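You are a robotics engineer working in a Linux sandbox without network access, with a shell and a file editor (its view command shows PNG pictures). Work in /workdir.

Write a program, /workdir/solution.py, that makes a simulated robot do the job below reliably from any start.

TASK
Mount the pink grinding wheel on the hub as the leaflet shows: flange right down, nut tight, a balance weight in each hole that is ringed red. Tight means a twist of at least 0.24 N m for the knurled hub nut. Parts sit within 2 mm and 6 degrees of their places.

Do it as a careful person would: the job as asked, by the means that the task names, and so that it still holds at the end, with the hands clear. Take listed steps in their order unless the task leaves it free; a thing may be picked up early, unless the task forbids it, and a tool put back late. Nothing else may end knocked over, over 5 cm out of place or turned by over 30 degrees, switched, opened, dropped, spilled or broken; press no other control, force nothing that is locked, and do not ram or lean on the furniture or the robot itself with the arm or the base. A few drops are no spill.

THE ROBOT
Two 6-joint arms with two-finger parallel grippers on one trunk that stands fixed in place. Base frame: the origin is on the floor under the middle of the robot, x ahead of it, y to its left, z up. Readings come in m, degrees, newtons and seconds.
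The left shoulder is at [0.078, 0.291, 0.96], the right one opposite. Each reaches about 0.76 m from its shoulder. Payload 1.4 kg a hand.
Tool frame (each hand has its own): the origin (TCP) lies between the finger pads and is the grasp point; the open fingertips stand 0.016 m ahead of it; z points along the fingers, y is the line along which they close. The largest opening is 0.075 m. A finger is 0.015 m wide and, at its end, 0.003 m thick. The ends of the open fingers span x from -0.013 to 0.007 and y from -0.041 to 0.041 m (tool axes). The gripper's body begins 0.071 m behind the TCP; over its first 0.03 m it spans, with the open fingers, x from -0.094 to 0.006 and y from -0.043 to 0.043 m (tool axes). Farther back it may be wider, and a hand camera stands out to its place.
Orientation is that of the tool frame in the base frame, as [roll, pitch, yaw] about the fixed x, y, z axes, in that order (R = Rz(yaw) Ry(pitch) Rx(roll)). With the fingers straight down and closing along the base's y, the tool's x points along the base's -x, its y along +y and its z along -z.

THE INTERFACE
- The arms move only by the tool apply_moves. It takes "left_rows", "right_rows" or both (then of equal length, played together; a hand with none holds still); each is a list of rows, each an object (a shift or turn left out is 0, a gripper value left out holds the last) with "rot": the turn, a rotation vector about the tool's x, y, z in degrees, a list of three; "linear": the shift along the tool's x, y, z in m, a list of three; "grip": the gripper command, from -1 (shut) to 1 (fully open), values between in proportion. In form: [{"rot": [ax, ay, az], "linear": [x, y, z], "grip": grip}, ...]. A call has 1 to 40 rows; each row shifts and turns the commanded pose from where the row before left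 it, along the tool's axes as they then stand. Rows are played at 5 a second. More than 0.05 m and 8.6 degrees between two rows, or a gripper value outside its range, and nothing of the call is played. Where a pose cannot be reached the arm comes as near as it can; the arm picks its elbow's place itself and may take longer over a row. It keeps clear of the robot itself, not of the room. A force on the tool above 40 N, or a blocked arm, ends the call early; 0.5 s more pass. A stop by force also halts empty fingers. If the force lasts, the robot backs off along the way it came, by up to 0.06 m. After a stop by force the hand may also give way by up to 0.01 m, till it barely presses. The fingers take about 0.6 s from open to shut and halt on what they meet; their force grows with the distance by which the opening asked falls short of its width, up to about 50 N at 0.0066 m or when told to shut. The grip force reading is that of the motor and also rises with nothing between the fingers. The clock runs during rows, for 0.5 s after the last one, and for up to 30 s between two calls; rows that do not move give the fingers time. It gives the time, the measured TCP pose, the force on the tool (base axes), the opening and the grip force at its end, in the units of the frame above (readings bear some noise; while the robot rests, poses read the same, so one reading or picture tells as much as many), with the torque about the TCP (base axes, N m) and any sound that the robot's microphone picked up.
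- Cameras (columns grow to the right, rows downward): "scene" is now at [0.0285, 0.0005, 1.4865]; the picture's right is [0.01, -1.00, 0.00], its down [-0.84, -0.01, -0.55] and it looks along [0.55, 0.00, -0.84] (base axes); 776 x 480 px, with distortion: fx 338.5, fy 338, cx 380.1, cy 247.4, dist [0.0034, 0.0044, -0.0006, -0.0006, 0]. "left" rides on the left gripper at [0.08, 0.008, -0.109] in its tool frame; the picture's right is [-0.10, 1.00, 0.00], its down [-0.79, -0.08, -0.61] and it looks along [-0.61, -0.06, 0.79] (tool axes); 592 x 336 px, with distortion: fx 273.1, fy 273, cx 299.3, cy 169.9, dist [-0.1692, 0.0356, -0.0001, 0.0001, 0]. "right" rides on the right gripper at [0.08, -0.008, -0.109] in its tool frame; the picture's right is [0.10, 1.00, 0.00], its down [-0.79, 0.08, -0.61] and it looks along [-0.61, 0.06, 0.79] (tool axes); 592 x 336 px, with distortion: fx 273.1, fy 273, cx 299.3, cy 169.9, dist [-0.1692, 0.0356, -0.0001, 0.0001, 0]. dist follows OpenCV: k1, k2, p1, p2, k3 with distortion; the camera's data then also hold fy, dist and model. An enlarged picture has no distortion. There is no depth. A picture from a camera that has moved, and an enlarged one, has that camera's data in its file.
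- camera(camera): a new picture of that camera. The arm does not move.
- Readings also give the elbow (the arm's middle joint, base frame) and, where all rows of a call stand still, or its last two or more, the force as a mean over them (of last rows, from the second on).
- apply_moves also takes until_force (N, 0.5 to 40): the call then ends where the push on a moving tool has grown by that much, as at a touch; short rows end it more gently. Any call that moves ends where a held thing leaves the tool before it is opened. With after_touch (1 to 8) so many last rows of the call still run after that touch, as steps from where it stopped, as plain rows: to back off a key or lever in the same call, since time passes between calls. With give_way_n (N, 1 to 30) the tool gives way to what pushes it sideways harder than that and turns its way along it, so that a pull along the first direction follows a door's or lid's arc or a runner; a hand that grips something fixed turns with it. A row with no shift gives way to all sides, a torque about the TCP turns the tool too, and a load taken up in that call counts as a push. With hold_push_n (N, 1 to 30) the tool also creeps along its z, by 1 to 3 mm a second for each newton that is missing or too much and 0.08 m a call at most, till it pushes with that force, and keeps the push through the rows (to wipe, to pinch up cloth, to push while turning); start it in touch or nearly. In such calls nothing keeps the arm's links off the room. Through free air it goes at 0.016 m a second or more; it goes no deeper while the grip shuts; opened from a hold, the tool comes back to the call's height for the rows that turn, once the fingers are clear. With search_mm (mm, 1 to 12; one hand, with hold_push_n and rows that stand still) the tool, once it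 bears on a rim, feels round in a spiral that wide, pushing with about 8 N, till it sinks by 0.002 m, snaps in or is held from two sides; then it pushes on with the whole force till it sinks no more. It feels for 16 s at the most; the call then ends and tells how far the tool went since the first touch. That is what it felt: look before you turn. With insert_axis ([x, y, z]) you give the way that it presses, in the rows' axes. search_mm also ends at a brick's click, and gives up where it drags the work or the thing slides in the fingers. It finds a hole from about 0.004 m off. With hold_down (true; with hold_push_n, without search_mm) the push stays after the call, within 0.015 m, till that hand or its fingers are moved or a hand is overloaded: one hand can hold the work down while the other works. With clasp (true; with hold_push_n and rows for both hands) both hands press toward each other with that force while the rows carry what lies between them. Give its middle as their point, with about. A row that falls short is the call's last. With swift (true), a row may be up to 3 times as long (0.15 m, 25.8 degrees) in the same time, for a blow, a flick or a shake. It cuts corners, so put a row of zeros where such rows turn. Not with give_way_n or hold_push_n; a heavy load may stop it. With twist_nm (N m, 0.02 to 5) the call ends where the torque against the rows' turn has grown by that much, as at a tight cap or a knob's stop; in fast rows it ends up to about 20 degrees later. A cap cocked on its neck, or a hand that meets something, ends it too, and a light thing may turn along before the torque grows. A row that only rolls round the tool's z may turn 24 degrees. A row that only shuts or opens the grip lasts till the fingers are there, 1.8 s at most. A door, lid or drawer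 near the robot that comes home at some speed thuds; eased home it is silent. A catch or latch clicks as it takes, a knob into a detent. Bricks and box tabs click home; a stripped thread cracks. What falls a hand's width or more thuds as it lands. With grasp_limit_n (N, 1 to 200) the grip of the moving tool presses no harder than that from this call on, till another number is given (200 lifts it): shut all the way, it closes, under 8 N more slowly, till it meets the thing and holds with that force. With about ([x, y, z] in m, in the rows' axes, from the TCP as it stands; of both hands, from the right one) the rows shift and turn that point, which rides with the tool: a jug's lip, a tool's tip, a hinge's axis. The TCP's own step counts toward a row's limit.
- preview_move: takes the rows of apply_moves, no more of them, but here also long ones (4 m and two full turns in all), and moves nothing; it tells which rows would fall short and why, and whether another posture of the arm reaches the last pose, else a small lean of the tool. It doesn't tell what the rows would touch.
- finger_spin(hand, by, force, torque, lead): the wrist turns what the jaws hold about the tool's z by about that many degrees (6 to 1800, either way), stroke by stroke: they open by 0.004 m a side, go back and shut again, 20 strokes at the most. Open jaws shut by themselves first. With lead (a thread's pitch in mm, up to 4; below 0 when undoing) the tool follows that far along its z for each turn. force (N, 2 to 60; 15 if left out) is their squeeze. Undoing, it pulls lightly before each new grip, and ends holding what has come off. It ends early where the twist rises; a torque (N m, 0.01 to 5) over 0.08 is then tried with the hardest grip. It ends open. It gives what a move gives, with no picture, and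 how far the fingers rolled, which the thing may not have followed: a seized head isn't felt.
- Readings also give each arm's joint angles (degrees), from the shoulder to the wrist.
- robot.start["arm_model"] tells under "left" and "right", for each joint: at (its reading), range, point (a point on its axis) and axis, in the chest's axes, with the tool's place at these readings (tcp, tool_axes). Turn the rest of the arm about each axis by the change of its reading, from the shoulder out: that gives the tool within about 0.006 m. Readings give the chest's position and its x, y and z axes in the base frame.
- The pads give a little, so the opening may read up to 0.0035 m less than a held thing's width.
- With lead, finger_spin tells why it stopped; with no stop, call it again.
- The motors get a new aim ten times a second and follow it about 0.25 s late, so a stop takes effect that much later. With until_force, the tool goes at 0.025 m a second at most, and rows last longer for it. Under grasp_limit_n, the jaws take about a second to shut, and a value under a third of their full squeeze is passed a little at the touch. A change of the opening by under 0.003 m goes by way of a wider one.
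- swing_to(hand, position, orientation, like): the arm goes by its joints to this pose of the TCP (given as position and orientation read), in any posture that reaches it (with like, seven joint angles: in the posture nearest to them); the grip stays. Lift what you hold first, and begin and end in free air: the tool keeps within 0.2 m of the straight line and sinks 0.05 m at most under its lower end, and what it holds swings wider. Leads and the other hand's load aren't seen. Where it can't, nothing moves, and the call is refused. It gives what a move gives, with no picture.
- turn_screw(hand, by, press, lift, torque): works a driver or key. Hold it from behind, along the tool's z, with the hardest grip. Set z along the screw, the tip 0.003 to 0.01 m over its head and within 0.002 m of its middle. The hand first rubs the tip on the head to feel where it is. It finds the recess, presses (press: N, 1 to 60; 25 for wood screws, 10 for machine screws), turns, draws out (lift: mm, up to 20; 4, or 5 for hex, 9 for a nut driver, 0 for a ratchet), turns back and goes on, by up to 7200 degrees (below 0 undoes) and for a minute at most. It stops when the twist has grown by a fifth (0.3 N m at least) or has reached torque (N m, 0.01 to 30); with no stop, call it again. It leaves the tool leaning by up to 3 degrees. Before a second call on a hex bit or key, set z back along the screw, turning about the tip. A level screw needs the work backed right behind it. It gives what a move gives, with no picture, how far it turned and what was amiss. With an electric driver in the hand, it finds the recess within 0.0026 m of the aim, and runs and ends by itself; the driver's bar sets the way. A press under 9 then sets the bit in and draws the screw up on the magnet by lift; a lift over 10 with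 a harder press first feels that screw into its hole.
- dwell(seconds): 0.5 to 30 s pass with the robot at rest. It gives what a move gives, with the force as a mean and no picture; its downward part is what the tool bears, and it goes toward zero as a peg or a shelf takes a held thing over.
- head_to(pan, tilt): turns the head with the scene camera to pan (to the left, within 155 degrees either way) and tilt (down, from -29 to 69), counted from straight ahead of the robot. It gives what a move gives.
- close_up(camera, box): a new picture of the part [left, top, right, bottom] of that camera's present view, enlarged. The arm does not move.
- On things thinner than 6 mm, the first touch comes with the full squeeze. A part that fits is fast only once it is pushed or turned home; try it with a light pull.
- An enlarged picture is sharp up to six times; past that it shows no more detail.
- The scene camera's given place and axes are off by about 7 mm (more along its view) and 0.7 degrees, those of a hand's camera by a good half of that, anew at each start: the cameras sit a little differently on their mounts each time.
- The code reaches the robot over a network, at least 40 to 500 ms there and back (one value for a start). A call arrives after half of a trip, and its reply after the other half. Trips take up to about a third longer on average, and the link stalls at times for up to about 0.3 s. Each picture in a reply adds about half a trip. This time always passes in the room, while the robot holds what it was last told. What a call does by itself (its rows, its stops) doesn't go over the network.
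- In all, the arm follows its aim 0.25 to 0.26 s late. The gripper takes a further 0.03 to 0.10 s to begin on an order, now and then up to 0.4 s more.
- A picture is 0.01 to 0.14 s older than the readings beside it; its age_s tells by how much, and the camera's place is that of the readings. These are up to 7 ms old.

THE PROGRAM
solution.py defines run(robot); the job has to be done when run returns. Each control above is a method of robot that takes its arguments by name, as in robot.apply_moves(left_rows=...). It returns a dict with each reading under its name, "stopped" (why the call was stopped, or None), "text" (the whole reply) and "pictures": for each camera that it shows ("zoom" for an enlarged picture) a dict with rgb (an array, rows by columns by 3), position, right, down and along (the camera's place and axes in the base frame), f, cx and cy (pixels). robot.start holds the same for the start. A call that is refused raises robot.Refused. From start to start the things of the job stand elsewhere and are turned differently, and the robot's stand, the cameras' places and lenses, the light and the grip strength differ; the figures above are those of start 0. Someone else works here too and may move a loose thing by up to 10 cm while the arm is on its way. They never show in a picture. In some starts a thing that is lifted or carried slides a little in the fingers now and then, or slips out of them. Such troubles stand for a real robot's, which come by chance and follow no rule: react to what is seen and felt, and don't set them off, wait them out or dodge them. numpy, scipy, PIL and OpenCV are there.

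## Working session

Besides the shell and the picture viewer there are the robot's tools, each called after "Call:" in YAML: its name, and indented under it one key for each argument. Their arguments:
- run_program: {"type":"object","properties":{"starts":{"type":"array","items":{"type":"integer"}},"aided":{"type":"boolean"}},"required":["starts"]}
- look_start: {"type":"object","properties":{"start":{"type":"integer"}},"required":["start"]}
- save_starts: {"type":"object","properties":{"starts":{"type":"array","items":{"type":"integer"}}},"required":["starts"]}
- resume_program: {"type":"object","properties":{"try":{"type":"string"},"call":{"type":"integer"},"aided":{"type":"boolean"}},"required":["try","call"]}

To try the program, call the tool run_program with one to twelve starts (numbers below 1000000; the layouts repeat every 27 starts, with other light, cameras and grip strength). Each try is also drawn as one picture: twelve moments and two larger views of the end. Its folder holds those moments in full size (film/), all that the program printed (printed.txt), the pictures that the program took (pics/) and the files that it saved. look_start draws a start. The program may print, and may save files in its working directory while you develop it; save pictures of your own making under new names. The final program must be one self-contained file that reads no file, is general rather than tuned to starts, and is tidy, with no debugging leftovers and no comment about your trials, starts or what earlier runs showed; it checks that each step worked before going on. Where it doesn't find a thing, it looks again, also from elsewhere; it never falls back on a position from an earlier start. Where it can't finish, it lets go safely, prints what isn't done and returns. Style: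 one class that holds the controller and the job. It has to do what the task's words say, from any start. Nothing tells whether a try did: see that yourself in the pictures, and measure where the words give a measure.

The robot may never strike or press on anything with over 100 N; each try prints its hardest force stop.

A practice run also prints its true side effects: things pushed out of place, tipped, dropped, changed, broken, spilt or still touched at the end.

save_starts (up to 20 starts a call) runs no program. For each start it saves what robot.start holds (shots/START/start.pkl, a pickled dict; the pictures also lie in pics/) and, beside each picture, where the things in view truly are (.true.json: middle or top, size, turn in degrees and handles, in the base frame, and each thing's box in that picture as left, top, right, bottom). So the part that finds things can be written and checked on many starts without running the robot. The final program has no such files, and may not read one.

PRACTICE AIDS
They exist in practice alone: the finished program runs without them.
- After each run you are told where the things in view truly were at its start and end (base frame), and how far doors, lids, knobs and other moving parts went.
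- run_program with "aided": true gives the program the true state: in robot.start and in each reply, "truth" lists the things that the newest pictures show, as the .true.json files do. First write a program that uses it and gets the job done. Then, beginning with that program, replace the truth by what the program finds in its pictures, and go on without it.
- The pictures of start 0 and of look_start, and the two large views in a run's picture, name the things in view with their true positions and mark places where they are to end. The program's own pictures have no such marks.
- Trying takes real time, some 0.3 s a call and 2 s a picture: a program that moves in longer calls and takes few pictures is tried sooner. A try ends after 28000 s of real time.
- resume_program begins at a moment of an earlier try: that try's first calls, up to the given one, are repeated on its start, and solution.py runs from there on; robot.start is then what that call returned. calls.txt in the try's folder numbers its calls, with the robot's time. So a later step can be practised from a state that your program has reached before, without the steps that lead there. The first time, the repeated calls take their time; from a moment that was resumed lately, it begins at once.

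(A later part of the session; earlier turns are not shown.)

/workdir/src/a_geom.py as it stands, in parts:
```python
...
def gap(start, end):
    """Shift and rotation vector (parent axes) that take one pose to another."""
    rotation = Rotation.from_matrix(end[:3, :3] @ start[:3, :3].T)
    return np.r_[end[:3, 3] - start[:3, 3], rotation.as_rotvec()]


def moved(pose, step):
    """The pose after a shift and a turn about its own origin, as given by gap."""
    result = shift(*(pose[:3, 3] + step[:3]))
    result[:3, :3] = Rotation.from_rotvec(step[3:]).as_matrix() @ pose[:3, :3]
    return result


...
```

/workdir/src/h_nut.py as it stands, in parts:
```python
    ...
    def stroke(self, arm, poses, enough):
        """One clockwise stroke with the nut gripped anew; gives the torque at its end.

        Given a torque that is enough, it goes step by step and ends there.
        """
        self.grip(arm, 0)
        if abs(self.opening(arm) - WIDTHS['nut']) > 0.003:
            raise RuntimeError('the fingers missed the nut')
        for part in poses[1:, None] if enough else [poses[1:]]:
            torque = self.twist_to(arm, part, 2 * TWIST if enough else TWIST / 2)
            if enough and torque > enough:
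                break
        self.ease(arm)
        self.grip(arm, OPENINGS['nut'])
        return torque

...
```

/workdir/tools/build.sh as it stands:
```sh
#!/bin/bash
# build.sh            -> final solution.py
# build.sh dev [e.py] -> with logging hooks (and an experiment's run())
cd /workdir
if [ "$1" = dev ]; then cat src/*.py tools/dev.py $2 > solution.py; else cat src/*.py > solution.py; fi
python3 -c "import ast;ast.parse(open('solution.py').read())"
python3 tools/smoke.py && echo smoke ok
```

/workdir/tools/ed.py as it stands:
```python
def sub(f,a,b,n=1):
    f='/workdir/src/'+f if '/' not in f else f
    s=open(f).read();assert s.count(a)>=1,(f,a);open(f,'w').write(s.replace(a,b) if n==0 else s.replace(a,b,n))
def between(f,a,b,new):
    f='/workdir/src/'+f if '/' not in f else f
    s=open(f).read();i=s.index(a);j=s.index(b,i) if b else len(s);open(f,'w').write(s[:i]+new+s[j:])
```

```bash
cd /workdir; cat src/a_geom.py src/b_vision.py src/c_arm.py
```

```text
"""Mounts the grinding wheel, flange, nut and balance weights on the hub.

Parts are located by fitting their outlines to enlarged pictures. The scene camera
gives the common frame; each look with a hand camera tells how far that arm truly is
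from its readings. Lengths are in metres, except in the shape tables (millimetres).
"""
from contextlib import suppress
from types import SimpleNamespace

import cv2
import numpy as np
from numpy.linalg import inv, norm
from scipy.optimize import least_squares
from scipy.spatial import ConvexHull
from scipy.spatial.transform import Rotation


# ---------------------------------------------------------------- frames

def shift(x=0.0, y=0.0, z=0.0):
    pose = np.eye(4)
    pose[:3, 3] = x, y, z
    return pose


def turn(axis, degrees):
    """Turn about 'x', 'y' or 'z'; an array of angles gives an array of poses."""
    angle = np.radians(degrees)
    i, j = {'x': (1, 2), 'y': (2, 0), 'z': (0, 1)}[axis]
    pose = np.tile(np.eye(4), np.shape(angle) + (1, 1))
    pose[..., i, i] = pose[..., j, j] = np.cos(angle)
    pose[..., j, i], pose[..., i, j] = np.sin(angle), -np.sin(angle)
    return pose


def carry(pose, points):
    """Points given in a frame, as seen from that frame's parent."""
    if pose.ndim > 2:
        return points @ np.swapaxes(pose[..., :3, :3], -1, -2) + pose[..., None, :3, 3]
    return np.asarray(points) @ pose[:3, :3].T + pose[:3, 3]


def gap(start, end):
    """Shift and rotation vector (parent axes) that take one pose to another."""
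    rotation = Rotation.from_matrix(end[:3, :3] @ start[:3, :3].T)
    return np.r_[end[:3, 3] - start[:3, 3], rotation.as_rotvec()]


def moved(pose, step):
    """The pose after a shift and a turn about its own origin, as given by gap."""
    result = shift(*(pose[:3, 3] + step[:3]))
    result[:3, :3] = Rotation.from_rotvec(step[3:]).as_matrix() @ pose[:3, :3]
    return result


def tilt(pose):
    return np.degrees(np.arccos(np.clip(pose[2, 2], -1, 1)))


def heading(pose):
    return np.degrees(np.arctan2(pose[1, 0] - pose[0, 1], pose[0, 0] + pose[1, 1]))


def upright(pose):
    return shift(*pose[:3, 3]) @ turn('z', heading(pose))


def belief(millimetres, degrees, axes=np.eye(4)):
    """Information matrix of a pose known to these spreads along the given axes."""
    spread = np.r_[np.ones(3) * millimetres / 1000, np.radians(np.ones(3) * degrees)]
    basis = np.kron(np.eye(2), axes[:3, :3])
    return basis @ np.diag(spread ** -2.0) @ basis.T


# ---------------------------------------------------------------- shapes
# solids: (bore radius, [(radius, z), ...]) bodies of revolution
# rings:  (radius, z, x, y) circular edges
# sides:  (radius, z from, z to) cylinder walls, seen as two straight edges
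# lines:  straight edges through the listed corners
# mark:   (x, z, degrees between the places where it may be) the red mark that shows the flat

def shape(solids=(), rings=(), sides=(), lines=(), mark=None):
    return dict(solids=list(solids), rings=[(*ring, 0, 0)[:4] for ring in rings],
                sides=list(sides), lines=list(lines), mark=mark)


def stacked(lower, upper, height):
    return shape(
        lower['solids'] + [(bore, [(r, z + height) for r, z in profile])
                           for bore, profile in upper['solids']],
        lower['rings'] + [(r, z + height, x, y) for r, z, x, y in upper['rings']],
        lower['sides'] + [(r, a + height, b + height) for r, a, b in upper['sides']])


FLANGE_HOLES = [(30.5 * np.cos(a), 30.5 * np.sin(a)) for a in np.radians(range(0, 360, 45))]
SHAPES = dict(
    hub=shape(
        [(0, [(52, 0), (52, 10.5), (50.5, 12), (18, 12.01), (18, 53.99), (38, 54), (38, 62),
              (15.7, 62.01), (15.7, 75.2), (13.7, 77), (9.5, 77.01), (9.5, 99), (8, 99.01),
              (8, 116.3), (7, 117.3)])],
        [(52, 0), (52, 10.5), (18, 12.1), (38, 53.9), (38, 62), (15.7, 62.1), (15.7, 75.2),
         (7, 117.3), (4, 12.4, 40, 0)],
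        [(52, 0, 10), (18, 12, 54), (38, 54, 62), (15.7, 62, 75), (8, 100, 116)],
        mark=(42, 12.4, 2)),
    wheel=shape(
        [(17, [(62.5, -8), (62.5, 8)])],
        [(r, side * z) for r, z in ((62.5, 8.01), (40.1, 8.05), (17.1, 8.05)) for side in (-1, 1)],
        [(62.5, -8, 8)]),
    flange=shape(
        [(10.3, [(38, 0.6), (38, 9.4), (37.4, 10), (16.5, 10.01), (16.5, 21.4), (15.9, 22)])],
        [(11.5, -0.05), (38, 0.6), (38, 9.45), (16.5, 10.4), (15.9, 22.05)]
        + [(3.4, 10.1, x, y) for x, y in FLANGE_HOLES],
        [(38, 0.6, 9.4), (16.5, 10.4, 21.4)],
        mark=(13, 22, 45)),
    nut=shape(
        [(8.4, [(11.6, 0), (11.6, 4.99), (14.9, 5), (15.7, 5.7), (15.7, 15.1), (14.9, 16)])],
        [(8.56, -0.05), (11.7, 0.5), (15.8, 5.7), (15.8, 15.1), (15, 16.05), (8.56, 16.05)],
        [(15.9, 5.7, 15.1)]),
    weight=shape(
        [(0, [(2.45, 0), (2.45, 6.99), (5.5, 7), (6, 7.65), (6, 21.9), (5, 22.9)])],
        [(2.5, 0.55), (6, 7.65), (6, 21.9), (5, 22.93)],
        [(2.5, 0.5, 7), (6, 7.6, 22)]),
)
BOSS = shape(SHAPES['flange']['solids'], [(15.9, 22.05)], [(16.5, 10.4, 21.4)])
FINGER_SLANT = [(-9.4, 14), (-17.8, 5), (-24.5, -5), (-34, -20), (-44.3, -35)]    # x, z
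FINGER_BACK = [(3.2, 14), (5.1, 4), (6.6, -6), (13.7, -25), (24.2, -50)]    # thickness, z
FINGER_END = 16.5


def finger_shape(opening):
    lines, half = [], opening * 500
    for side in (-1, 1):
        lines += [[(x, side * half, z) for x, z in FINGER_SLANT],
                  [(4, side * (half + t), z) for t, z in FINGER_BACK],
                  [(4, side * (half + t), FINGER_END) for t in (0.3, 1.1, 2)]]
    return shape(lines=lines)


# ---------------------------------------------------------------- pictures
# A view is a picture's dict with 'pose' (right, down, along, position) added.

RED, BLUE, YELLOW = (1, -2, 1), (-1, 0, 1), (-1, 3, -2)    # see tint
STEEL, WOOD = (-1, 0, 2), (-1, 3.5, -2)


def as_view(picture, frame=np.eye(4)):
    pose = np.eye(4)
    pose[:3] = np.transpose([picture[key] for key in ('right', 'down', 'along', 'position')])
    return dict(picture, pose=inv(frame) @ pose)


def project(view, points):
    local = (points - view['pose'][:3, 3]) @ view['pose'][:3, :3]
    flat = local[..., :2] / np.maximum(local[..., 2:], 0.01)
    k1, k2 = view.get('dist', (0, 0))[:2]
    r2 = (flat ** 2).sum(-1, keepdims=True)
    return flat * (1 + k1 * r2 + k2 * r2 ** 2) * view['f'] + (view['cx'], view['cy'])


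def on_level(view, pixels, height):
    """Where the rays through pixels of an undistorted view meet a level plane."""
    flat = (np.asarray(pixels, float) - (view['cx'], view['cy'])) / view['f']
    rays = np.concatenate([flat, np.ones_like(flat[..., :1])], -1) @ view['pose'][:3, :3].T
    return view['pose'][:3, 3] + rays * (height - view['pose'][2, 3]) / rays[..., 2:]


def sample(image, pixels):
    grid = pixels.reshape(len(pixels), -1, 2).astype(np.float32)
    values = cv2.remap(image, grid[..., 0], grid[..., 1], cv2.INTER_LINEAR,
                       borderMode=cv2.BORDER_REPLICATE)
    return values.reshape(pixels.shape[:-1] + image.shape[2:])


def visible(view, points, bodies):
    """Which points neither the fingers nor any (shape, pose) of bodies hide."""
    rays = view['pose'][:3, 3] - points
    rays /= norm(rays, axis=1, keepdims=True)
    probes = points[:, None] + rays[:, None] * np.geomspace(0.0005, 0.13, 44)[:, None]
    hidden = np.zeros(len(points), bool)
    for body, pose in bodies:
        local = carry(inv(pose), probes) * 1000
        radius = np.hypot(local[..., 0], local[..., 1])
        for bore, profile in body['solids']:
            outer, heights = np.transpose(profile)
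            inside = radius < np.interp(local[..., 2], heights, outer, 0, 0) - 0.03
            hidden |= (inside & (radius >= bore)).any(1)
    if 'fingers' in view:
        hidden |= sample(view['fingers'], project(view, points)) > 0
    return ~hidden


def outline(view, body, pose, others=()):
    """Points on a shape's visible edges, their pixels and the edges' normals there."""
    eye = carry(inv(pose), view['pose'][:3, 3]) * 1000
    density = view['f'] / norm(eye) / 5
    points, tangents, lines = [], [], list(body['lines'])
    for r, z, x, y in body['rings']:
        a = np.linspace(0, 2 * np.pi, int(np.clip(2 * np.pi * r * density, 10, 140)), False)
        points.append(np.c_[x + r * np.cos(a), y + r * np.sin(a), z + 0 * a])
        tangents.append(np.c_[-np.sin(a), np.cos(a), 0 * a])
    for r, low, high in body['sides']:
        for side in (-1, 1):
            a = np.arctan2(eye[1], eye[0]) + side * np.arccos(r / max(r, norm(eye[:2])))
            lines.append([(r * np.cos(a), r * np.sin(a), z) for z in (low, high)])
    for corners in map(np.array, lines):
        for a, b in zip(corners, corners[1:]):
            count = int(np.clip(norm(b - a) * density, 2, 30))
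            points.append(np.linspace(a, b, count + 2)[1:-1])
            tangents.append(np.tile((b - a) / norm(b - a), (count, 1)))
    points = carry(pose, np.vstack(points) / 1000)
    shown = visible(view, points, [(body, pose), *others])
    points, tangents = points[shown], np.vstack(tangents)[shown] @ pose[:3, :3].T
    pixels = project(view, points)
    normals = (project(view, points + 1e-5 * tangents) - pixels)[:, ::-1] * (1, -1)
    return points, pixels, normals / (norm(normals, axis=1, keepdims=True) + 1e-12)


def toned(rgb):
    return cv2.GaussianBlur(16 * np.sqrt(rgb.astype(np.float32) + 8), (0, 0), 0.7)


def edge_offsets(view, pixels, normals, reach):
    """Distance along each normal to the likeliest edge, and that edge's weight."""
    if 'toned' not in view:
        view['toned'] = toned(view['rgb'])
    steps = np.arange(-reach - 1, reach + 1.1, 0.5)
    across = pixels[:, None] + normals[:, None] * steps[:, None]
    along = (normals[:, ::-1] * (1, -1))[:, None]
    colour = sum(sample(view['toned'], across + along * d) for d in (-2, 0, 2)) / 3
    slope = norm(colour[:, 2:] - colour[:, :-2], axis=2)
    before, here, after, steps = slope[:, :-2], slope[:, 1:-1], slope[:, 2:], steps[2:-2]
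    peaks = (here > before) & (here >= after) & (here > 2.5)
    best = (peaks * np.sqrt(here) * np.exp(-(steps / reach) ** 2)).argmax(1)
    at = np.arange(len(pixels)), best
    fine = 0.25 * (before - after)[at] / np.minimum((before + after - 2 * here)[at], -1e-6)
    return np.where(peaks[at], steps[best] + fine, 0), peaks[at] * np.minimum(here[at] / 10, 1)


def edge_equations(view, body, pose, others, reach):
    points, pixels, normals = outline(view, body, pose, others)
    height, width = view['rgb'].shape[:2]
    inside = ((pixels > 2) & (pixels < (width - 3, height - 3))).all(1)
    points, pixels, normals = points[inside], pixels[inside], normals[inside]
    if not len(points):
        return np.zeros((0, 6)), np.zeros(0), np.zeros(0)
    pull = np.stack([((project(view, points + step) - pixels) * normals).sum(1) * 1e6
                     for step in np.eye(3) * 1e-6], 1)
    return (np.c_[pull, np.cross(points - pose[:3, 3], pull)],
            *edge_offsets(view, pixels, normals, reach))


def refine(views, body, pose, expected, prior, others=(), reaches=(9, 7, 5, 4, 3, 2.5, 2.5)):
    """Fits a shape to the edges near it: pose, share of matched edge, information."""
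    for reach in reaches:
        parts = [edge_equations(view, body, pose, others, reach) for view in views]
        rows, offsets, weights = map(np.concatenate, zip(*parts))
        step = np.zeros(6)
        for spread in reach * np.array([0.5, 0.5, 0.25, 0.25, 0.25]):
            trust = weights / (1 + ((offsets - rows @ step) / spread) ** 2) ** 2 / spread
            information = rows.T @ (rows * trust[:, None])
            step = np.linalg.solve(information + prior,
                                   rows.T @ (trust * offsets) + prior @ gap(pose, expected))
        pose = moved(pose, step)
    matched = np.sqrt(weights) @ (np.abs(offsets - rows @ step) < 0.9)
    return pose, matched / (len(weights) + 10), information


def edge_maps(view):
    """At half size, how clearly an edge faces each of twelve directions."""
    if 'edges' not in view:
        image = toned(cv2.resize(view['rgb'], None, fx=0.5, fy=0.5, interpolation=cv2.INTER_AREA))
        dx, dy = cv2.Sobel(image, -1, 1, 0) / 8, cv2.Sobel(image, -1, 0, 1) / 8
        power = (dx ** 2 + dy ** 2).sum(2) + 1e-6
        shares = [((dx * np.cos(a) + dy * np.sin(a)) ** 2).sum(2) / power
                  for a in np.arange(12, dtype=np.float32) * np.float32(np.pi / 12)]
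        view['edges'] = [cv2.GaussianBlur(share ** 4 * power / (power + 12), (0, 0), 1)
                         for share in shares]
    return view['edges']


def slide(view, body, pose, span, others=()):
    """Best matches of a shape shifted across and along the view by up to span."""
    eye, axes = view['pose'][:3, 3], view['pose'][:3, :3]
    depth = (pose[:3, 3] - eye) @ axes[:, 2]
    half = int(np.clip(span * view['f'] / depth / 2, 2, 110))
    maps = [np.pad(edges, half, constant_values=0.15) for edges in edge_maps(view)]
    size, found = np.array(view['edges'][0].shape[::-1]), []
    count = min(int(span / depth / 0.03), 4)
    for scale in 1 + 0.03 * np.arange(-count, count + 1):
        scaled = shift(*(pose[:3, 3] - eye) * (scale - 1)) @ pose
        points, pixels, normals = outline(view, body, scaled, others)
        cells = np.round(pixels / 2 - 0.25).astype(int)
        inside = ((cells >= 0) & (cells < size)).all(1)
        if inside.sum() < 8:
            continue
        bins = np.round(np.arctan2(normals[:, 1], normals[:, 0]) / np.pi * 12).astype(int) % 12
        score = sum(maps[k][v:v + 2 * half + 1, u:u + 2 * half + 1]
                    for (u, v), k in zip(cells[inside], bins[inside])) / inside.sum()
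        v, u = np.unravel_index(score.argmax(), score.shape)
        metres = 2 * (points[inside].mean(0) - eye) @ axes[:, 2] / view['f']
        found.append((score.max(), shift(*axes[:, :2] @ (u - half, v - half) * metres) @ scaled))
    return found


def locate(views, body, guesses, span, prior, others=()):
    """Searches around each guess, then refines the best matches; as refine."""
    found = [(score, pose, guess) for guess in guesses
             for score, pose in slide(views[0], body, guess, span, others)]
    found = sorted(found, key=lambda match: -match[0])[:3] or [(0, guesses[0], guesses[0])]
    return max((refine(views, body, pose, guess, prior, others) for _, pose, guess in found),
               key=lambda fit: fit[1])


def tint(view, mix, blur=1.0):
    """A mix of the logarithms of red, green and blue, counted from the picture's median."""
    smooth = cv2.GaussianBlur(view['rgb'].astype(np.float32), (0, 0), blur)
    values = np.log(smooth + 10) @ np.float32(mix)
    return values - np.median(values)


def patch(view, pixels):
    """Mask of the convex patch around pixels."""
    mask = np.zeros(view['rgb'].shape[:2], np.uint8)
    cv2.fillConvexPoly(mask, cv2.convexHull(np.int32(pixels)), 1)
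    return cv2.dilate(mask, np.ones((7, 7), np.uint8)) > 0


def spots(values, size, count):
    """Pixels of the strongest blobs of about that radius."""
    blob, around = [cv2.GaussianBlur(values, (0, 0), size * share) for share in (0.5, 1.5)]
    score = blob - around
    for _ in range(count):
        _, strength, _, pixel = cv2.minMaxLoc(score)
        if strength > 0.04:
            yield pixel
        cv2.circle(score, pixel, int(2 * size), 0, -1)


def regions(mask, least):
    """Outlines of a mask's regions that are wider than least (holes filled), largest first."""
    def outlines(image):
        return cv2.findContours(image, cv2.RETR_EXTERNAL, cv2.CHAIN_APPROX_NONE)[0]

    filled = cv2.fillPoly(np.uint8(mask), outlines(np.uint8(mask)), 1)
    wide = cv2.morphologyEx(filled, cv2.MORPH_OPEN, np.ones((least, least)))
    return [line[:, 0] for line in sorted(outlines(wide), key=cv2.contourArea, reverse=True)]


def redness(view, pose, points):
    """Mean redness over each group of points, given in millimetres in a part's frame."""
    return sample(tint(view, RED), project(view, carry(pose, np.array(points) / 1000))).mean(-1)


def face_mark(view, body, pose, degrees=None):
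    """The pose turned about its axis so that the shape's red mark lies on the one seen."""
    x, z, pitch = body['mark']
    spins = turn('z', np.arange(0, 360, degrees or pitch))
    marks = carry(spins, [(x + d, 0, z) for d in (-1, 0, 1)])
    return pose @ spins[redness(view, pose, marks).argmax()]


def boss_shows(view, pose, others):
    """Whether the top of the flange's boss, which bears its mark, is in plain view."""
    ray = (view['pose'] - pose)[:3, 3]
    edge = carry(pose @ turn('z', np.arange(0, 360, 30)), [(0.017, 0, 0.022)])[:, 0]
    return ray @ pose[:3, 2] > 0.5 * norm(ray) and visible(view, edge, others).all()


def mere_lines(view, pose, others):
    """Whether what looks like the flange seen edge on lacks the boss."""
    ray = (view['pose'] - pose)[:3, 3]
    _, matched, _ = refine([view], BOSS, pose, pose, belief(0.1, 0.1), others, [3])
    return abs(ray @ pose[:3, 2]) < 0.2 * norm(ray) and matched < 0.45

# ---------------------------------------------------------------- arm geometry
# Joints, in degrees: swing, shoulder, elbow, wrist pitch, wrist yaw, roll.

LOWEST = np.array([-140, -88, 30, -88, -88, -118])
HIGHEST = np.array([140, 118, 175, 88, 88, 118])
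SHOULDER, UPPER_ARM, FOREARM, CRANK, WRIST = 0.02, 0.264, 0.245, 0.06, 0.074
HAND = shift(0.044, 0, 0.1663)
FINGER_CUTS = [(16.5, -8, 3), (4, -18, 5), (-6, -25, 6.6), (-20, -34, 12), (-32, -54, 17),
               (-44, -74, 22), (-56, -94, 25), (-71, -94, 25)]    # z, least x, thickness (mm)
FOREARM_POINTS = np.linspace((0, 0, 0), (0, 0, -0.12), 4)    # within 4.5 cm of these
RAISE = np.array([0, -5, 1, 0, 0, 0])    # lifts the hand by about 4 cm
PEDESTAL = (-4.85, 0, 5, 0.86)    # the robot's own base plate, as a post: x, y, radius, top
BACKLASH = np.array([0.17, 0, 0, 0, 0.1, 0.07])    # the motors' play to either side
SOFTNESS = np.array([0.72, 0.72, 0.72, 5.7, 5.7, 5.7])    # degrees for a newton metre
ROUGHNESS = np.array([0.05, 0.13, 0.16, 0.04, 0.04, 0.5])    # scatter of the smallest steps


def forearm_end(arm, joints):
    return (shift(*arm.base) @ turn('z', joints[..., 0]) @ shift(SHOULDER)
            @ turn('y', joints[..., 1]) @ shift(z=UPPER_ARM)
            @ turn('y', joints[..., 2]) @ shift(-CRANK, 0, FOREARM))


def forward(arm, joints):
    return (forearm_end(arm, joints) @ turn('y', joints[..., 3]) @ shift(z=WRIST)
            @ turn('x', joints[..., 4]) @ turn('z', joints[..., 5]) @ HAND)


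def inverse(arm, pose):
    """Joint angles for tool poses; not a number where a pose is too far away."""
    x, y, z = np.moveaxis((pose @ inv(HAND))[..., :3, 3] - arm.base, -1, 0)
    swing = np.arctan2(y, x)
    local = turn('z', -np.degrees(swing)) @ pose
    pitch = (np.arctan2(local[..., 0, 2], local[..., 2, 2]) + 0.5) % (2 * np.pi) - 0.5
    out, up = np.hypot(x, y) - SHOULDER - WRIST * np.sin(pitch), z - WRIST * np.cos(pitch)
    link = np.hypot(FOREARM, CRANK)
    with np.errstate(invalid='ignore'):
        bend = np.arccos((out ** 2 + up ** 2 - UPPER_ARM ** 2 - link ** 2) / (2 * UPPER_ARM * link))
    shoulder = np.arctan2(out, up) - np.arctan2(np.sin(bend), UPPER_ARM / link + np.cos(bend))
    elbow = bend + np.arctan2(CRANK, FOREARM)
    return np.degrees(np.stack([swing, shoulder, elbow, pitch - shoulder - elbow,
                                -np.arcsin(np.clip(local[..., 1, 2], -1, 1)),
                                np.arctan2(local[..., 1, 0], local[..., 1, 1])], -1))


def margin(joints):
    """Degrees to the nearest joint limit."""
    return np.nan_to_num(np.minimum(joints - LOWEST, HIGHEST - joints).min(-1), nan=-90)


def pedestal_gap(arm, joints):
    """How far the forearm's end is from where the robot's guard for its own base stops it."""
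    beyond = forearm_end(arm, joints)[..., [0, 2], 3] - (0.15, 0.845)
    return norm(np.maximum(beyond, 0), axis=-1) - 0.06


def jacobian(arm, joints, point=np.eye(4)):
    """How a frame riding on the tool shifts and turns for a degree of each joint."""
    poses = forward(arm, joints + np.vstack([np.zeros(6), np.eye(6) * 0.01])) @ point
    return np.transpose([gap(poses[0], pose) * 100 for pose in poses[1:]])


def leaning(azimuth, lean):
    """Tool pointing down, its fingertips swung by lean towards azimuth."""
    return turn('z', azimuth) @ turn('y', 180 - lean)


def finger_sections(opening):
    """Corners of cuts across both fingers, from tip to root, in the tool frame."""
    return np.array([[[(x, side * (opening * 500 + t), z) for x in (slant, 5) for t in (0, thick)]
                      for z, slant, thick in FINGER_CUTS] for side in (-1, 1)]) / 1000


def hand_pieces(opening):
    """Convex pieces of the fingers, then the gripper's body, the wrist and the camera."""
    boxes = [((-94, -44, 6), (-45, 0, 45), (-71, -105)),
             ((-80, -44, -8), (-38, 38), (-135, -170, -205))]
    camera = [(x, y, z) for x, z in ((103, -124), (90, -104), (45, -115), (45, -135), (85, -138))
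              for y in (-21, 21)]
    return ([np.vstack(cuts) for finger in finger_sections(opening)
             for cuts in zip(finger, finger[1:])]
            + [np.stack(np.meshgrid(*box), -1).reshape(-1, 3) / 1000 for box in boxes]
            + [np.array(camera) / 1000])


def hand_points(opening):
    """Points on the hand and on the line of sight from its camera to the fingertips."""
    sight = np.linspace((0.008, 0, 0), (0.06, 0, -0.08), 9)
    slants = finger_sections(opening)[:, 2:-1, :2]
    between = (slants[:, 1:] + slants[:, :-1]).reshape(-1, 3) / 2
    return np.unique(np.vstack([*hand_pieces(opening), between, sight]), axis=0)


def hand_distance(points, opening):
    """Roughly how far points, given in the tool frame, lie outside the hand."""
    faces = [np.unique(ConvexHull(piece).equations.round(5), axis=0)
             for piece in hand_pieces(opening)]
    return np.min([(points @ face[:, :3].T + face[:, 3]).max(-1) for face in faces], 0)


def part_points(body):
    """Points on the outside of a shape."""
    return np.array([(r * np.cos(a), r * np.sin(a), z) for _, profile in body['solids']
                     for r, z in profile for a in np.radians(range(0, 360, 30))]) / 1000


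def posts_of(body, pose):
    """Upright posts (x, y, radius, top) that cover a shape."""
    if abs(pose[2, 2]) > 0.95:
        return [(*pose[:2, 3], r / 1000, pose[2, 3] + pose[2, 2] * z / 1000)
                for r, z in dict(body['solids'][0][1]).items()]
    return [(x, y, 0.004, z) for x, y, z in carry(pose, part_points(body)) if z >= pose[2, 3]]


def clearance(points, posts, slack=0):
    """Least distance from each set of points to the posts; below zero inside one."""
    least = np.full(points.shape[:-2], 0.05)
    low, high = points.reshape(-1, 3).min(0) - 0.1, points.reshape(-1, 3).max(0) + 0.1
    xs, ys, zs = np.moveaxis(points, -1, 0).astype(np.float32, order='C')
    for x, y, radius, top in np.float32(posts):
        if low[0] - radius < x < high[0] + radius and low[2] < top:
            aside = np.sqrt((xs - x) ** 2 + (ys - y) ** 2) - radius
            least = np.minimum(least, (np.maximum(aside, zs - top) - np.float32(slack)).min(-1))
    return least
```

```bash
cd /workdir; cat > /tmp/p.py <<'EOF'
exec(open('tools/ed.py').read())
sub('src/h_nut.py','''        for part in poses[1:, None] if enough else [poses[1:]]:
''','''        steps = [[moved(a, gap(a, b) * share)] for a, b in zip(poses, poses[1:])
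                 for share in (0.5, 1)]
        for part in steps if enough else [poses[1:]]:
''')
EOF
python3 /tmp/p.py; awk 'length>100' src/*; tools/build.sh dev
```

```text
smoke ok
```

Call:
run_program:
  starts: [198,199,200,201,202,203,204,205,206,207,208,209]

```text
start 198: the program ran to its end; ended at 1045 s after 724 calls; force stops 0; side effects: none; picture: runs/085_start198/film.png
truly, at the start (base frame, m): pink grinding wheel middle [0.529, 0.245, 0.814], turned -116.0 degrees; wheel flange middle [0.596, -0.147, 0.751], turned 77.0 degrees; balance weight middle [0.36, -0.128, 0.751], turned 48.0 degrees; balance weight middle [0.382, -0.191, 0.751], turned -119.0 degrees; knurled hub nut middle [0.454, -0.071, 0.748], turned -172.0 degrees; small beech block middle [0.442, -0.16, 0.751], turned -90.0 degrees; wheel cradle middle [0.529, 0.245, 0.762], turned -116.0 degrees
truly, at the end (base frame, m): pink grinding wheel middle [0.502, 0.05, 0.81], turned 154.0 degrees; wheel flange middle [0.502, 0.05, 0.829], turned -88.0 degrees; balance weight middle [0.501, 0.08, 0.832], turned 25.0 degrees; balance weight middle [0.525, 0.029, 0.832], turned -80.0 degrees; knurled hub nut middle [0.502, 0.05, 0.848], turned -180.0 degrees
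While mounting the wheel: the wheel slipped out of the fingers.
While mounting the wheel: the wheel slipped out of the fingers.
While mounting the flange: the flange is not where it was.
The nut took a twist of 0.48 N m.
Done: wheel, flange, nut and both weights are mounted.

start 199: the program ran to its end; ended at 901 s after 624 calls; force stops 0; side effects: none; picture: runs/085_start199/film.png
truly, at the start (base frame, m): pink grinding wheel middle [0.549, 0.112, 0.814], turned -50.0 degrees; wheel flange middle [0.56, -0.177, 0.751], turned 122.0 degrees; balance weight middle [0.451, -0.181, 0.751], turned -179.0 degrees; balance weight middle [0.504, -0.302, 0.751], turned -17.0 degrees; knurled hub nut middle [0.352, -0.051, 0.748], turned 42.0 degrees; small beech block middle [0.442, -0.26, 0.751], turned -90.0 degrees; wheel cradle middle [0.549, 0.112, 0.762], turned -50.0 degrees
truly, at the end (base frame, m): pink grinding wheel middle [0.502, -0.05, 0.81], turned -58.0 degrees; wheel flange middle [0.502, -0.05, 0.829], turned -90.0 degrees; balance weight middle [0.502, -0.02, 0.832], turned 158.0 degrees; balance weight middle [0.523, -0.072, 0.832], turned 73.0 degrees; knurled hub nut middle [0.502, -0.05, 0.848], turned -1.0 degrees
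The nut took a twist of 0.57 N m.
Done: wheel, flange, nut and both weights are mounted.

start 200: the program ran to its end; ended at 1022 s after 602 calls; force stops 0; side effects: none; picture: runs/085_start200/film.png
truly, at the start (base frame, m): pink grinding wheel middle [0.539, 0.359, 0.814], turned -54.0 degrees; wheel flange middle [0.559, 0.076, 0.751], turned -132.0 degrees; balance weight middle [0.311, -0.031, 0.751], turned 158.0 degrees; balance weight middle [0.323, -0.108, 0.751], turned 103.0 degrees; knurled hub nut middle [0.388, 0.025, 0.748], turned -146.0 degrees; small beech block middle [0.392, -0.06, 0.751], turned -90.0 degrees; wheel cradle middle [0.539, 0.359, 0.762], turned -54.0 degrees
truly, at the end (base frame, m): pink grinding wheel middle [0.452, 0.15, 0.81], turned -42.0 degrees; wheel flange middle [0.452, 0.15, 0.829], turned -91.0 degrees; balance weight middle [0.473, 0.128, 0.832], turned 135.0 degrees; balance weight middle [0.453, 0.181, 0.832], turned 73.0 degrees; knurled hub nut middle [0.452, 0.15, 0.848], turned -129.0 degrees
While mounting the flange: the flange slipped out of the fingers.
While mounting the flange: the flange is not where it was.
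The nut took a twist of 0.45 N m.
Done: wheel, flange, nut and both weights are mounted.

start 201: the program ran to its end; ended at 941 s after 548 calls; force stops 0; side effects: none; picture: runs/085_start201/film.png
truly, at the start (base frame, m): pink grinding wheel middle [0.561, 0.197, 0.814], turned -106.0 degrees; wheel flange middle [0.542, -0.151, 0.751], turned 163.0 degrees; balance weight middle [0.336, -0.059, 0.751], turned 176.0 degrees; balance weight middle [0.42, -0.224, 0.751], turned 115.0 degrees; knurled hub nut middle [0.329, -0.037, 0.748], turned -75.0 degrees; small beech block middle [0.442, -0.16, 0.751], turned -90.0 degrees; wheel cradle middle [0.561, 0.197, 0.762], turned -106.0 degrees
truly, at the end (base frame, m): pink grinding wheel middle [0.502, 0.05, 0.81], turned -154.0 degrees; wheel flange middle [0.502, 0.05, 0.829], turned -90.0 degrees; balance weight middle [0.502, 0.081, 0.832], turned 146.0 degrees; balance weight middle [0.524, 0.028, 0.832], turned 116.0 degrees; knurled hub nut middle [0.502, 0.05, 0.848], turned -76.0 degrees
The nut took a twist of 0.41 N m.
Done: wheel, flange, nut and both weights are mounted.

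start 202: the program ran to its end; ended at 805 s after 489 calls; force stops 0; side effects: none; picture: runs/085_start202/film.png
truly, at the start (base frame, m): pink grinding wheel middle [0.416, 0.332, 0.814], turned -117.0 degrees; wheel flange middle [0.554, -0.006, 0.751], turned -45.0 degrees; balance weight middle [0.299, 0.0, 0.751], turned 98.0 degrees; balance weight middle [0.327, -0.109, 0.751], turned -15.0 degrees; knurled hub nut middle [0.302, 0.065, 0.748], turned -109.0 degrees; small beech block middle [0.392, -0.06, 0.751], turned -90.0 degrees; wheel cradle middle [0.416, 0.332, 0.762], turned -117.0 degrees
truly, at the end (base frame, m): pink grinding wheel middle [0.452, 0.15, 0.81], turned 126.0 degrees; wheel flange middle [0.452, 0.15, 0.829], turned -91.0 degrees; balance weight middle [0.473, 0.128, 0.832], turned 128.0 degrees; balance weight middle [0.453, 0.18, 0.832], turned -46.0 degrees; knurled hub nut middle [0.452, 0.15, 0.848], turned -140.0 degrees; wheel cradle middle [0.415, 0.332, 0.762], turned -117.0 degrees
The nut took a twist of 0.43 N m.
Done: wheel, flange, nut and both weights are mounted.

start 203: the program ran to its end; ended at 774 s after 520 calls; force stops 0; side effects: none; picture: runs/085_start203/film.png
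truly, at the start (base frame, m): pink grinding wheel middle [0.381, 0.17, 0.814], turned -108.0 degrees; wheel flange middle [0.627, -0.083, 0.751], turned -137.0 degrees; balance weight middle [0.367, -0.113, 0.751], turned -31.0 degrees; balance weight middle [0.373, -0.233, 0.751], turned -139.0 degrees; knurled hub nut middle [0.411, -0.061, 0.748], turned -4.0 degrees; wheel cradle middle [0.381, 0.17, 0.762], turned -108.0 degrees; small beech block middle [0.442, -0.21, 0.751], turned -90.0 degrees
truly, at the end (base frame, m): pink grinding wheel middle [0.502, 0.0, 0.81], turned 125.0 degrees; wheel flange middle [0.502, 0.0, 0.829], turned -90.0 degrees; balance weight middle [0.502, 0.031, 0.832], turned -61.0 degrees; balance weight middle [0.524, -0.022, 0.832], turned -18.0 degrees; knurled hub nut middle [0.502, 0.0, 0.848], turned 4.0 degrees
While mounting the flange: the flange slipped out of the fingers.
The nut took a twist of 0.40 N m.
Done: wheel, flange, nut and both weights are mounted.

start 204: the program ran to its end; ended at 919 s after 557 calls; force stops 0; side effects: none; picture: runs/085_start204/film.png
truly, at the start (base frame, m): pink grinding wheel middle [0.391, 0.361, 0.814], turned -50.0 degrees; wheel flange middle [0.575, 0.124, 0.751], turned -65.0 degrees; balance weight middle [0.36, 0.053, 0.751], turned -95.0 degrees; balance weight middle [0.45, -0.079, 0.751], turned -148.0 degrees; knurled hub nut middle [0.359, 0.102, 0.748], turned -161.0 degrees; small beech block middle [0.392, -0.06, 0.751], turned -90.0 degrees; wheel cradle middle [0.391, 0.361, 0.762], turned -50.0 degrees
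truly, at the end (base frame, m): pink grinding wheel middle [0.452, 0.15, 0.81], turned -67.0 degrees; wheel flange middle [0.452, 0.15, 0.829], turned -90.0 degrees; balance weight middle [0.474, 0.129, 0.832], turned -132.0 degrees; balance weight middle [0.452, 0.181, 0.832], turned 166.0 degrees; knurled hub nut middle [0.452, 0.15, 0.848], turned 116.0 degrees; wheel cradle middle [0.391, 0.362, 0.762], turned -50.0 degrees
The nut took a twist of 0.41 N m.
Done: wheel, flange, nut and both weights are mounted.

start 205: the program ran to its end; ended at 824 s after 508 calls; force stops 0; side effects: none; picture: runs/085_start205/film.png
truly, at the start (base frame, m): pink grinding wheel middle [0.409, 0.233, 0.814], turned -56.0 degrees; wheel flange middle [0.56, -0.164, 0.751], turned -30.0 degrees; balance weight middle [0.386, -0.127, 0.751], turned -74.0 degrees; balance weight middle [0.417, -0.224, 0.751], turned 64.0 degrees; knurled hub nut middle [0.39, -0.004, 0.748], turned 168.0 degrees; small beech block middle [0.442, -0.16, 0.751], turned -90.0 degrees; wheel cradle middle [0.409, 0.233, 0.762], turned -56.0 degrees
truly, at the end (base frame, m): pink grinding wheel middle [0.502, 0.05, 0.81], turned -73.0 degrees; wheel flange middle [0.502, 0.05, 0.829], turned -89.0 degrees; balance weight middle [0.502, 0.081, 0.832], turned -111.0 degrees; balance weight middle [0.524, 0.029, 0.832], turned 74.0 degrees; knurled hub nut middle [0.502, 0.05, 0.848], turned 105.0 degrees
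The nut took a twist of 0.43 N m.
Done: wheel, flange, nut and both weights are mounted.

start 206: the program ran to its end; ended at 1029 s after 654 calls; force stops 0; side effects: none; picture: runs/085_start206/film.png
truly, at the start (base frame, m): pink grinding wheel middle [0.568, 0.292, 0.814], turned -99.0 degrees; wheel flange middle [0.611, 0.071, 0.751], turned 52.0 degrees; balance weight middle [0.36, -0.04, 0.751], turned 88.0 degrees; balance weight middle [0.392, -0.061, 0.751], turned -75.0 degrees; knurled hub nut middle [0.501, -0.038, 0.748], turned -153.0 degrees; small beech block middle [0.442, -0.06, 0.751], turned -90.0 degrees; wheel cradle middle [0.568, 0.292, 0.762], turned -99.0 degrees
truly, at the end (base frame, m): pink grinding wheel middle [0.502, 0.15, 0.81], turned -88.0 degrees; wheel flange middle [0.502, 0.15, 0.829], turned -90.0 degrees; balance weight middle [0.524, 0.128, 0.832], turned 126.0 degrees; balance weight middle [0.502, 0.181, 0.832], turned -143.0 degrees; knurled hub nut middle [0.502, 0.15, 0.848], turned -157.0 degrees
While mounting the flange: the flange is not where it was.
The nut took a twist of 0.40 N m.
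Done: wheel, flange, nut and both weights are mounted.

start 207: the program ran to its end; ended at 936 s after 568 calls; force stops 0; side effects: none; picture: runs/085_start207/film.png
truly, at the start (base frame, m): pink grinding wheel middle [0.524, 0.221, 0.814], turned -59.0 degrees; wheel flange middle [0.61, -0.131, 0.751], turned -90.0 degrees; balance weight middle [0.421, -0.092, 0.751], turned -9.0 degrees; balance weight middle [0.398, -0.206, 0.751], turned -166.0 degrees; knurled hub nut middle [0.401, -0.013, 0.748], turned 166.0 degrees; small beech block middle [0.442, -0.16, 0.751], turned -90.0 degrees; wheel cradle middle [0.524, 0.221, 0.762], turned -59.0 degrees
truly, at the end (base frame, m): pink grinding wheel middle [0.502, 0.05, 0.81], turned -57.0 degrees; wheel flange middle [0.502, 0.05, 0.829], turned -90.0 degrees; balance weight middle [0.502, 0.08, 0.832], turned -26.0 degrees; balance weight middle [0.524, 0.028, 0.832], turned -121.0 degrees; knurled hub nut middle [0.502, 0.05, 0.848], turned -180.0 degrees
The nut took a twist of 0.49 N m.
Done: wheel, flange, nut and both weights are mounted.

start 208: the program ran to its end; ended at 696 s after 490 calls; force stops 0; side effects: none; picture: runs/085_start208/film.png
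truly, at the start (base frame, m): pink grinding wheel middle [0.52, 0.285, 0.814], turned -95.0 degrees; wheel flange middle [0.539, 0.006, 0.751], turned -152.0 degrees; balance weight middle [0.32, -0.058, 0.751], turned 33.0 degrees; balance weight middle [0.44, -0.074, 0.751], turned 21.0 degrees; knurled hub nut middle [0.291, 0.145, 0.748], turned 133.0 degrees; small beech block middle [0.392, -0.06, 0.751], turned -90.0 degrees; wheel cradle middle [0.52, 0.285, 0.762], turned -95.0 degrees
truly, at the end (base frame, m): pink grinding wheel middle [0.452, 0.15, 0.81], turned -77.0 degrees; wheel flange middle [0.452, 0.15, 0.829], turned -90.0 degrees; balance weight middle [0.474, 0.129, 0.832], turned -29.0 degrees; balance weight middle [0.452, 0.181, 0.832], turned -38.0 degrees; knurled hub nut middle [0.452, 0.15, 0.848], turned 126.0 degrees
The nut took a twist of 0.40 N m.
While mounting the first weight: the first weight is not where it was.
Done: wheel, flange, nut and both weights are mounted.

start 209: the program ran to its end; ended at 825 s after 529 calls; force stops 0; side effects: none; picture: runs/085_start209/film.png
truly, at the start (base frame, m): pink grinding wheel middle [0.405, 0.193, 0.814], turned -98.0 degrees; wheel flange middle [0.537, -0.095, 0.751], turned 130.0 degrees; balance weight middle [0.442, -0.084, 0.751], turned 130.0 degrees; balance weight middle [0.343, -0.153, 0.751], turned 61.0 degrees; knurled hub nut middle [0.37, 0.028, 0.748], turned 177.0 degrees; wheel cradle middle [0.405, 0.193, 0.762], turned -98.0 degrees; small beech block middle [0.442, -0.16, 0.751], turned -90.0 degrees
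truly, at the end (base frame, m): pink grinding wheel middle [0.502, 0.05, 0.81], turned -81.0 degrees; wheel flange middle [0.502, 0.05, 0.829], turned -91.0 degrees; balance weight middle [0.502, 0.081, 0.832], turned 107.0 degrees; balance weight middle [0.523, 0.028, 0.832], turned 73.0 degrees; knurled hub nut middle [0.502, 0.05, 0.848], turned 169.0 degrees
The nut took a twist of 0.45 N m.
Done: wheel, flange, nut and both weights are mounted.
```

```bash
cd /workdir; cp -r src backup/src_085; python3 tools/sm.py 085 | sed 's/<fl [^>]*> <\(fi\|se\|nu\)/<\1/g' | cut -c1-200
```

```text
== 085_start198 <wh .17 -1.4 -24.4> 
  #34 wh l90 c3.2: s1 s1 (#44 'stopped in row 11 (left hand): the held thing left the tool; the comman) 
  #45 !! the wheel slipped out of the fingers. <wh .16 -1.4 -24.7> 
  #59 wh l90 c3.2: s2 (#69 'stopped in row 11 (left hand): the held thing left the tool; the comman) 
  #70 !! the wheel slipped out of the fingers. <wh .13 -0.4 -27.3> 
  #84 wh l90 c3.2: | s7 d s11 d W R <wh .81 -0.0 5.0> s1 s5 W <wh .84 0.2 0.2> 
  #170 fl r30 c12.2: 
  #173 !! the flange is not where it was. <fl .30 0.3 -7.9> 
  #184 fl r20 c11.4: s3 s5 |DOWN W W R <fl .29 0.3 -7.8> 
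  #219 fl l20 c1.1: s1 s3 | s17 d s35 d W W R <fl .69 -0.0 0.7> 
  #318 nu l25 c1.3: s1 s5 | s35 d R <nu .84 -0.1 10.0> 
  #391 screw: s11 56x ..0.08 0.09 0.34 0.44 0.57 <nu .85 -0.0 1.0> 
  #609 fi l25 c2.0: s1 s7 | s29 d W R <fi .71 0.1 0.9> 
  #680 se r45 c8.6: s3 s3 | s5 d W R <se .80 -0.1 0.7>
== 085_start199 <wh .14 -5.1 -19.7> 
  #35 wh l90 c2.1: s2 | s11 d s27 d W R <wh .81 0.0 4.0> s1 s5 W <wh .82 0.0 0.4> 
  #143 fl r20 c11.4: s3 s5 |DOWN W R <fl .30 -0.6 -7.8> 
  #177 fl r20 c1.0: s3 s3 | s14 d s35 d W R <fl .77 -0.1 0.4> 
  #272 nu r25 c6.0: s3 s3 | s26 d R <nu .76 0.0 10.1> 
  #336 screw: s11 19x ..0.11 0.34 0.44 0.46 0.67 <nu .78 -0.0 1.1> 
  #507 fi l40 c3.4: s1 s5 | s14 d W R <fi .75 0.1 0.6> 
  #561 se r40 c9.0: s1 s3 | s26 d W R <se .75 -0.1 0.6>
== 085_start200 <wh .18 0.5 -24.8> 
  #35 wh l90 c9.7: | s11 d s15 d W R <wh .85 0.0 6.1> s1 s5 W <wh .83 0.2 1.0> 
  #129 fl l25 c2.5: s1 s5 (#143 'stopped in row 12 (left hand): the held thing left the tool; the comman) 
  #144 !! the flange slipped out of the fingers. <fl .26 0.4 -7.1> 
  #157 fl l25 c2.8: 
  #160 !! the flange is not where it was. <fl .25 0.4 -7.1> 
  #171 fl l5 c4.1: s3 s5 | s20 d s35 d W R <fl .75 0.2 1.0> 
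  #274 nu l20 c4.9: s5 s1 | s32 d W R <nu .77 -0.2 10.3> 
  #347 screw: s5 15x ..0.28 0.36 0.45 0.49 0.56 <nu .76 -0.1 1.2> 
  #484 fi l0 c3.4: s11 s3 | s17 d W R <fi .78 0.2 0.9> 
  #549 se l25 c2.0: s1 s11 | s8 d W R <se .71 0.6 0.9>
== 085_start201 <wh .15 6.9 -15.3> 
  #39 wh r90 c12.8: s4 | s15 d s11 d W R <wh .83 0.0 5.8> s1 s7 W <wh .83 0.1 0.2> 
  #139 fl r30 c2.2: s1 s5 | s17 d d s8 d d W R <fl .80 0.2 0.7> 
  #216 nu l25 c1.3: s1 s3 | s5 d W R <nu .81 -0.0 10.1> 
  #260 screw: s5 24x ..0.31 0.32 0.43 0.42 0.5 <nu .84 0.0 0.8> 
  #418 fi l25 c2.1: s3 s1 | s38 d W R <fi .70 0.6 0.6> 
  #494 se r45 c9.5: s1 s3 | s17 d W R <se .79 0.0 0.4>
== 085_start202 <wh .15 -0.0 -25.1> 
  #34 wh l90 c6.0: s1 | s7 d s7 d W R <wh .82 0.2 0.3> 
  #94 fl l35 c2.0: s3 s3 | s11 d s44 d W W R <fl .76 -0.2 1.1> 
  #198 nu l20 c1.1: s1 s5 | s23 d W R <nu .80 0.1 10.3> 
  #262 screw: s8 16x ..0.38 0.44 0.45 0.47 0.55 <nu .78 0.0 0.9> 
  #385 fi l25 c2.2: s3 s5 | s14 d R <fi .75 0.2 1.1> 
  #438 se l5 c3.8: s1 s3 | s14 d W R <se .78 0.2 0.8>
== 085_start203 <wh .18 -0.1 -22.6> 
  #34 wh l90 c4.1: | s15 d s15 d W R <wh .86 -0.1 0.2> 
  #110 fl r35 c2.1: s1 s3 
  #122 !! the flange slipped out of the fingers. <fl .27 -0.3 -8.0> 
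  #135 fl r35 c2.1: s1 s9 | s17 d s5 d W W R <fl .76 0.2 0.6> 
  #211 nu r25 c1.4: s1 s9 | s8 d W R <nu .80 -0.0 9.9> 
  #264 screw: s8 18x ..0.11 0.12 0.15 0.34 0.51 <nu .83 -0.1 0.9> 
  #413 fi l25 c2.1: s1 s3 | s20 d W R <fi .75 0.2 0.8> 
  #471 se r45 c9.2: s3 s5 | s8 d W R <se .70 -0.0 0.7>
== 085_start204 <wh .15 1.0 -26.0> 
  #35 wh l90 c10.9: s1 | s19 d s55 d W R <wh .81 0.1 0.3> 
  #157 fl l20 c2.7: s1 s9 | s11 d s8 d W W R <fl .75 -0.0 1.3> 
  #229 nu l30 c3.8: s3 s3 | s11 d W R <nu .77 -0.0 10.3> 
  #281 screw: s2 77x ..0.31 0.45 0.42 0.44 0.5 <nu .70 -0.1 0.9> 
  #460 fi l0 c3.1: s3 s7 | s14 d R <fi .75 0.1 1.0> 
  #515 se l25 c2.2: s1 s3 | s8 d R <se .74 0.5 0.8>
== 085_start205 <wh .21 1.5 -25.8> 
  #35 wh l90 c2.3: | s11 d s23 d W R <wh .84 0.1 0.2> 
  #114 fl r30 c2.6: s5 s5 | s14 d W s11 d W W R <fl .76 -0.1 0.8> 
  #195 nu l25 c6.0: s1 s5 | s5 d R <nu .82 0.0 10.2> 
  #238 screw: s8 24x ..0.33 0.29 0.37 0.42 0.54 <nu .82 -0.0 1.0> 
  #396 fi l25 c2.3: s1 s3 | s8 d W R <fi .74 0.4 0.7> 
  #442 se r45 c9.2: s1 s3 | s29 d W R <se .77 0.1 0.9>
== 085_start206 <wh .26 0.8 -25.4> 
  #35 wh l90 c10.5: s1 | s7 d s27 d W R <wh .85 0.1 0.6> 
  #115 fl l45 c16.5: s1 s3 |DOWN W W W R <fl .25 0.3 -8.1> 
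  #147 fl l20 c1.4: 
  #150 !! the flange is not where it was. <fl .25 0.3 -8.1> 
  #161 fl l25 c1.3: s1 s5 | s8 d s8 d W R <fl .78 -0.2 1.1> 
  #223 nu l25 c1.4: s1 s7 | s11 d W R <nu .85 -0.0 10.2> 
  #277 screw: s5 140x ..0.38 0.33 0.44 0.46 0.5 <nu .83 0.0 0.8> 
  #523 fi l15 c7.8: s5 s3 | s29 d W R <fi .77 0.1 0.9> 
  #594 se l25 c2.3: s1 s9 | s17 d W R <se .74 0.3 1.1>
== 085_start207 <wh .22 0.0 -23.7> 
  #35 wh l90 c3.6: s4 | s11 d s23 d W R <wh .84 -0.1 0.1> 
  #118 fl r35 c2.0: s5 s3 | s8 d s14 d W W R <fl .78 -0.1 0.9> 
  #191 nu l20 c1.1: s1 s3 | s11 d R <nu .78 -0.1 9.9> 
  #238 screw: s11 16x ..0.11 0.12 0.09 0.34 0.59 <nu .81 -0.1 0.8> 
  #433 fi l25 c2.1: s3 s3 | s17 d R <fi .68 -0.0 1.2> 
  #487 se r45 c9.1: s3 s7 | s38 d W R <se .74 -0.0 1.1>
== 085_start208 <wh .21 0.2 -24.5> 
  #35 wh l90 c9.5: s6 | s11 d s23 d (#98 "left hand out of reach, approached as far as the arm can: row 9 (row 9:) W R <wh .84 0.0 0.6> 
  #121 fl l25 c1.8: s1 s9 | s5 d s14 d W W R <fl .75 0.1 1.1> 
  #193 nu l20 c0.9: s1 s11 | s8 d R <nu .81 0.1 10.2> 
  #245 screw: s11 12x ..0.08 0.1 0.34 0.38 0.48 <nu .79 0.0 0.9> 
  #352 fi l5 c3.3: 
  #355 !! the first weight is not where it was. <fi .24 1.1 -0.7> 
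  #365 fi l25 c2.3: s1 s3 | s14 d R <fi .74 0.4 0.9> 
  #414 se l40 c21.6: s3 s11 | s29 d W R <se .79 0.2 0.7>
== 085_start209 <wh .17 -3.7 -21.4> 
  #35 wh l90 c2.5: s1 | s7 d s7 d W R <wh .86 0.1 0.2> 
  #95 fl r20 c11.2: s3 s3 |DOWN W W R <fl .26 0.2 -8.5> 
  #128 fl l20 c0.8: s1 s3 | s14 d s8 d W W R <fl .78 0.1 0.4> 
  #197 nu l20 c2.0: s3 s9 | s5 d W R <nu .79 0.2 9.9> 
  #249 screw: s5 24x ..0.39 0.4 0.44 0.46 0.56 <nu .82 0.0 0.6> 
  #410 fi l25 c2.5: s3 s17 | s8 d W R <fi .71 0.4 0.5> 
  #472 se r45 c9.3: s3 s1 | s20 d W R <se .82 0.2 0.4>
```

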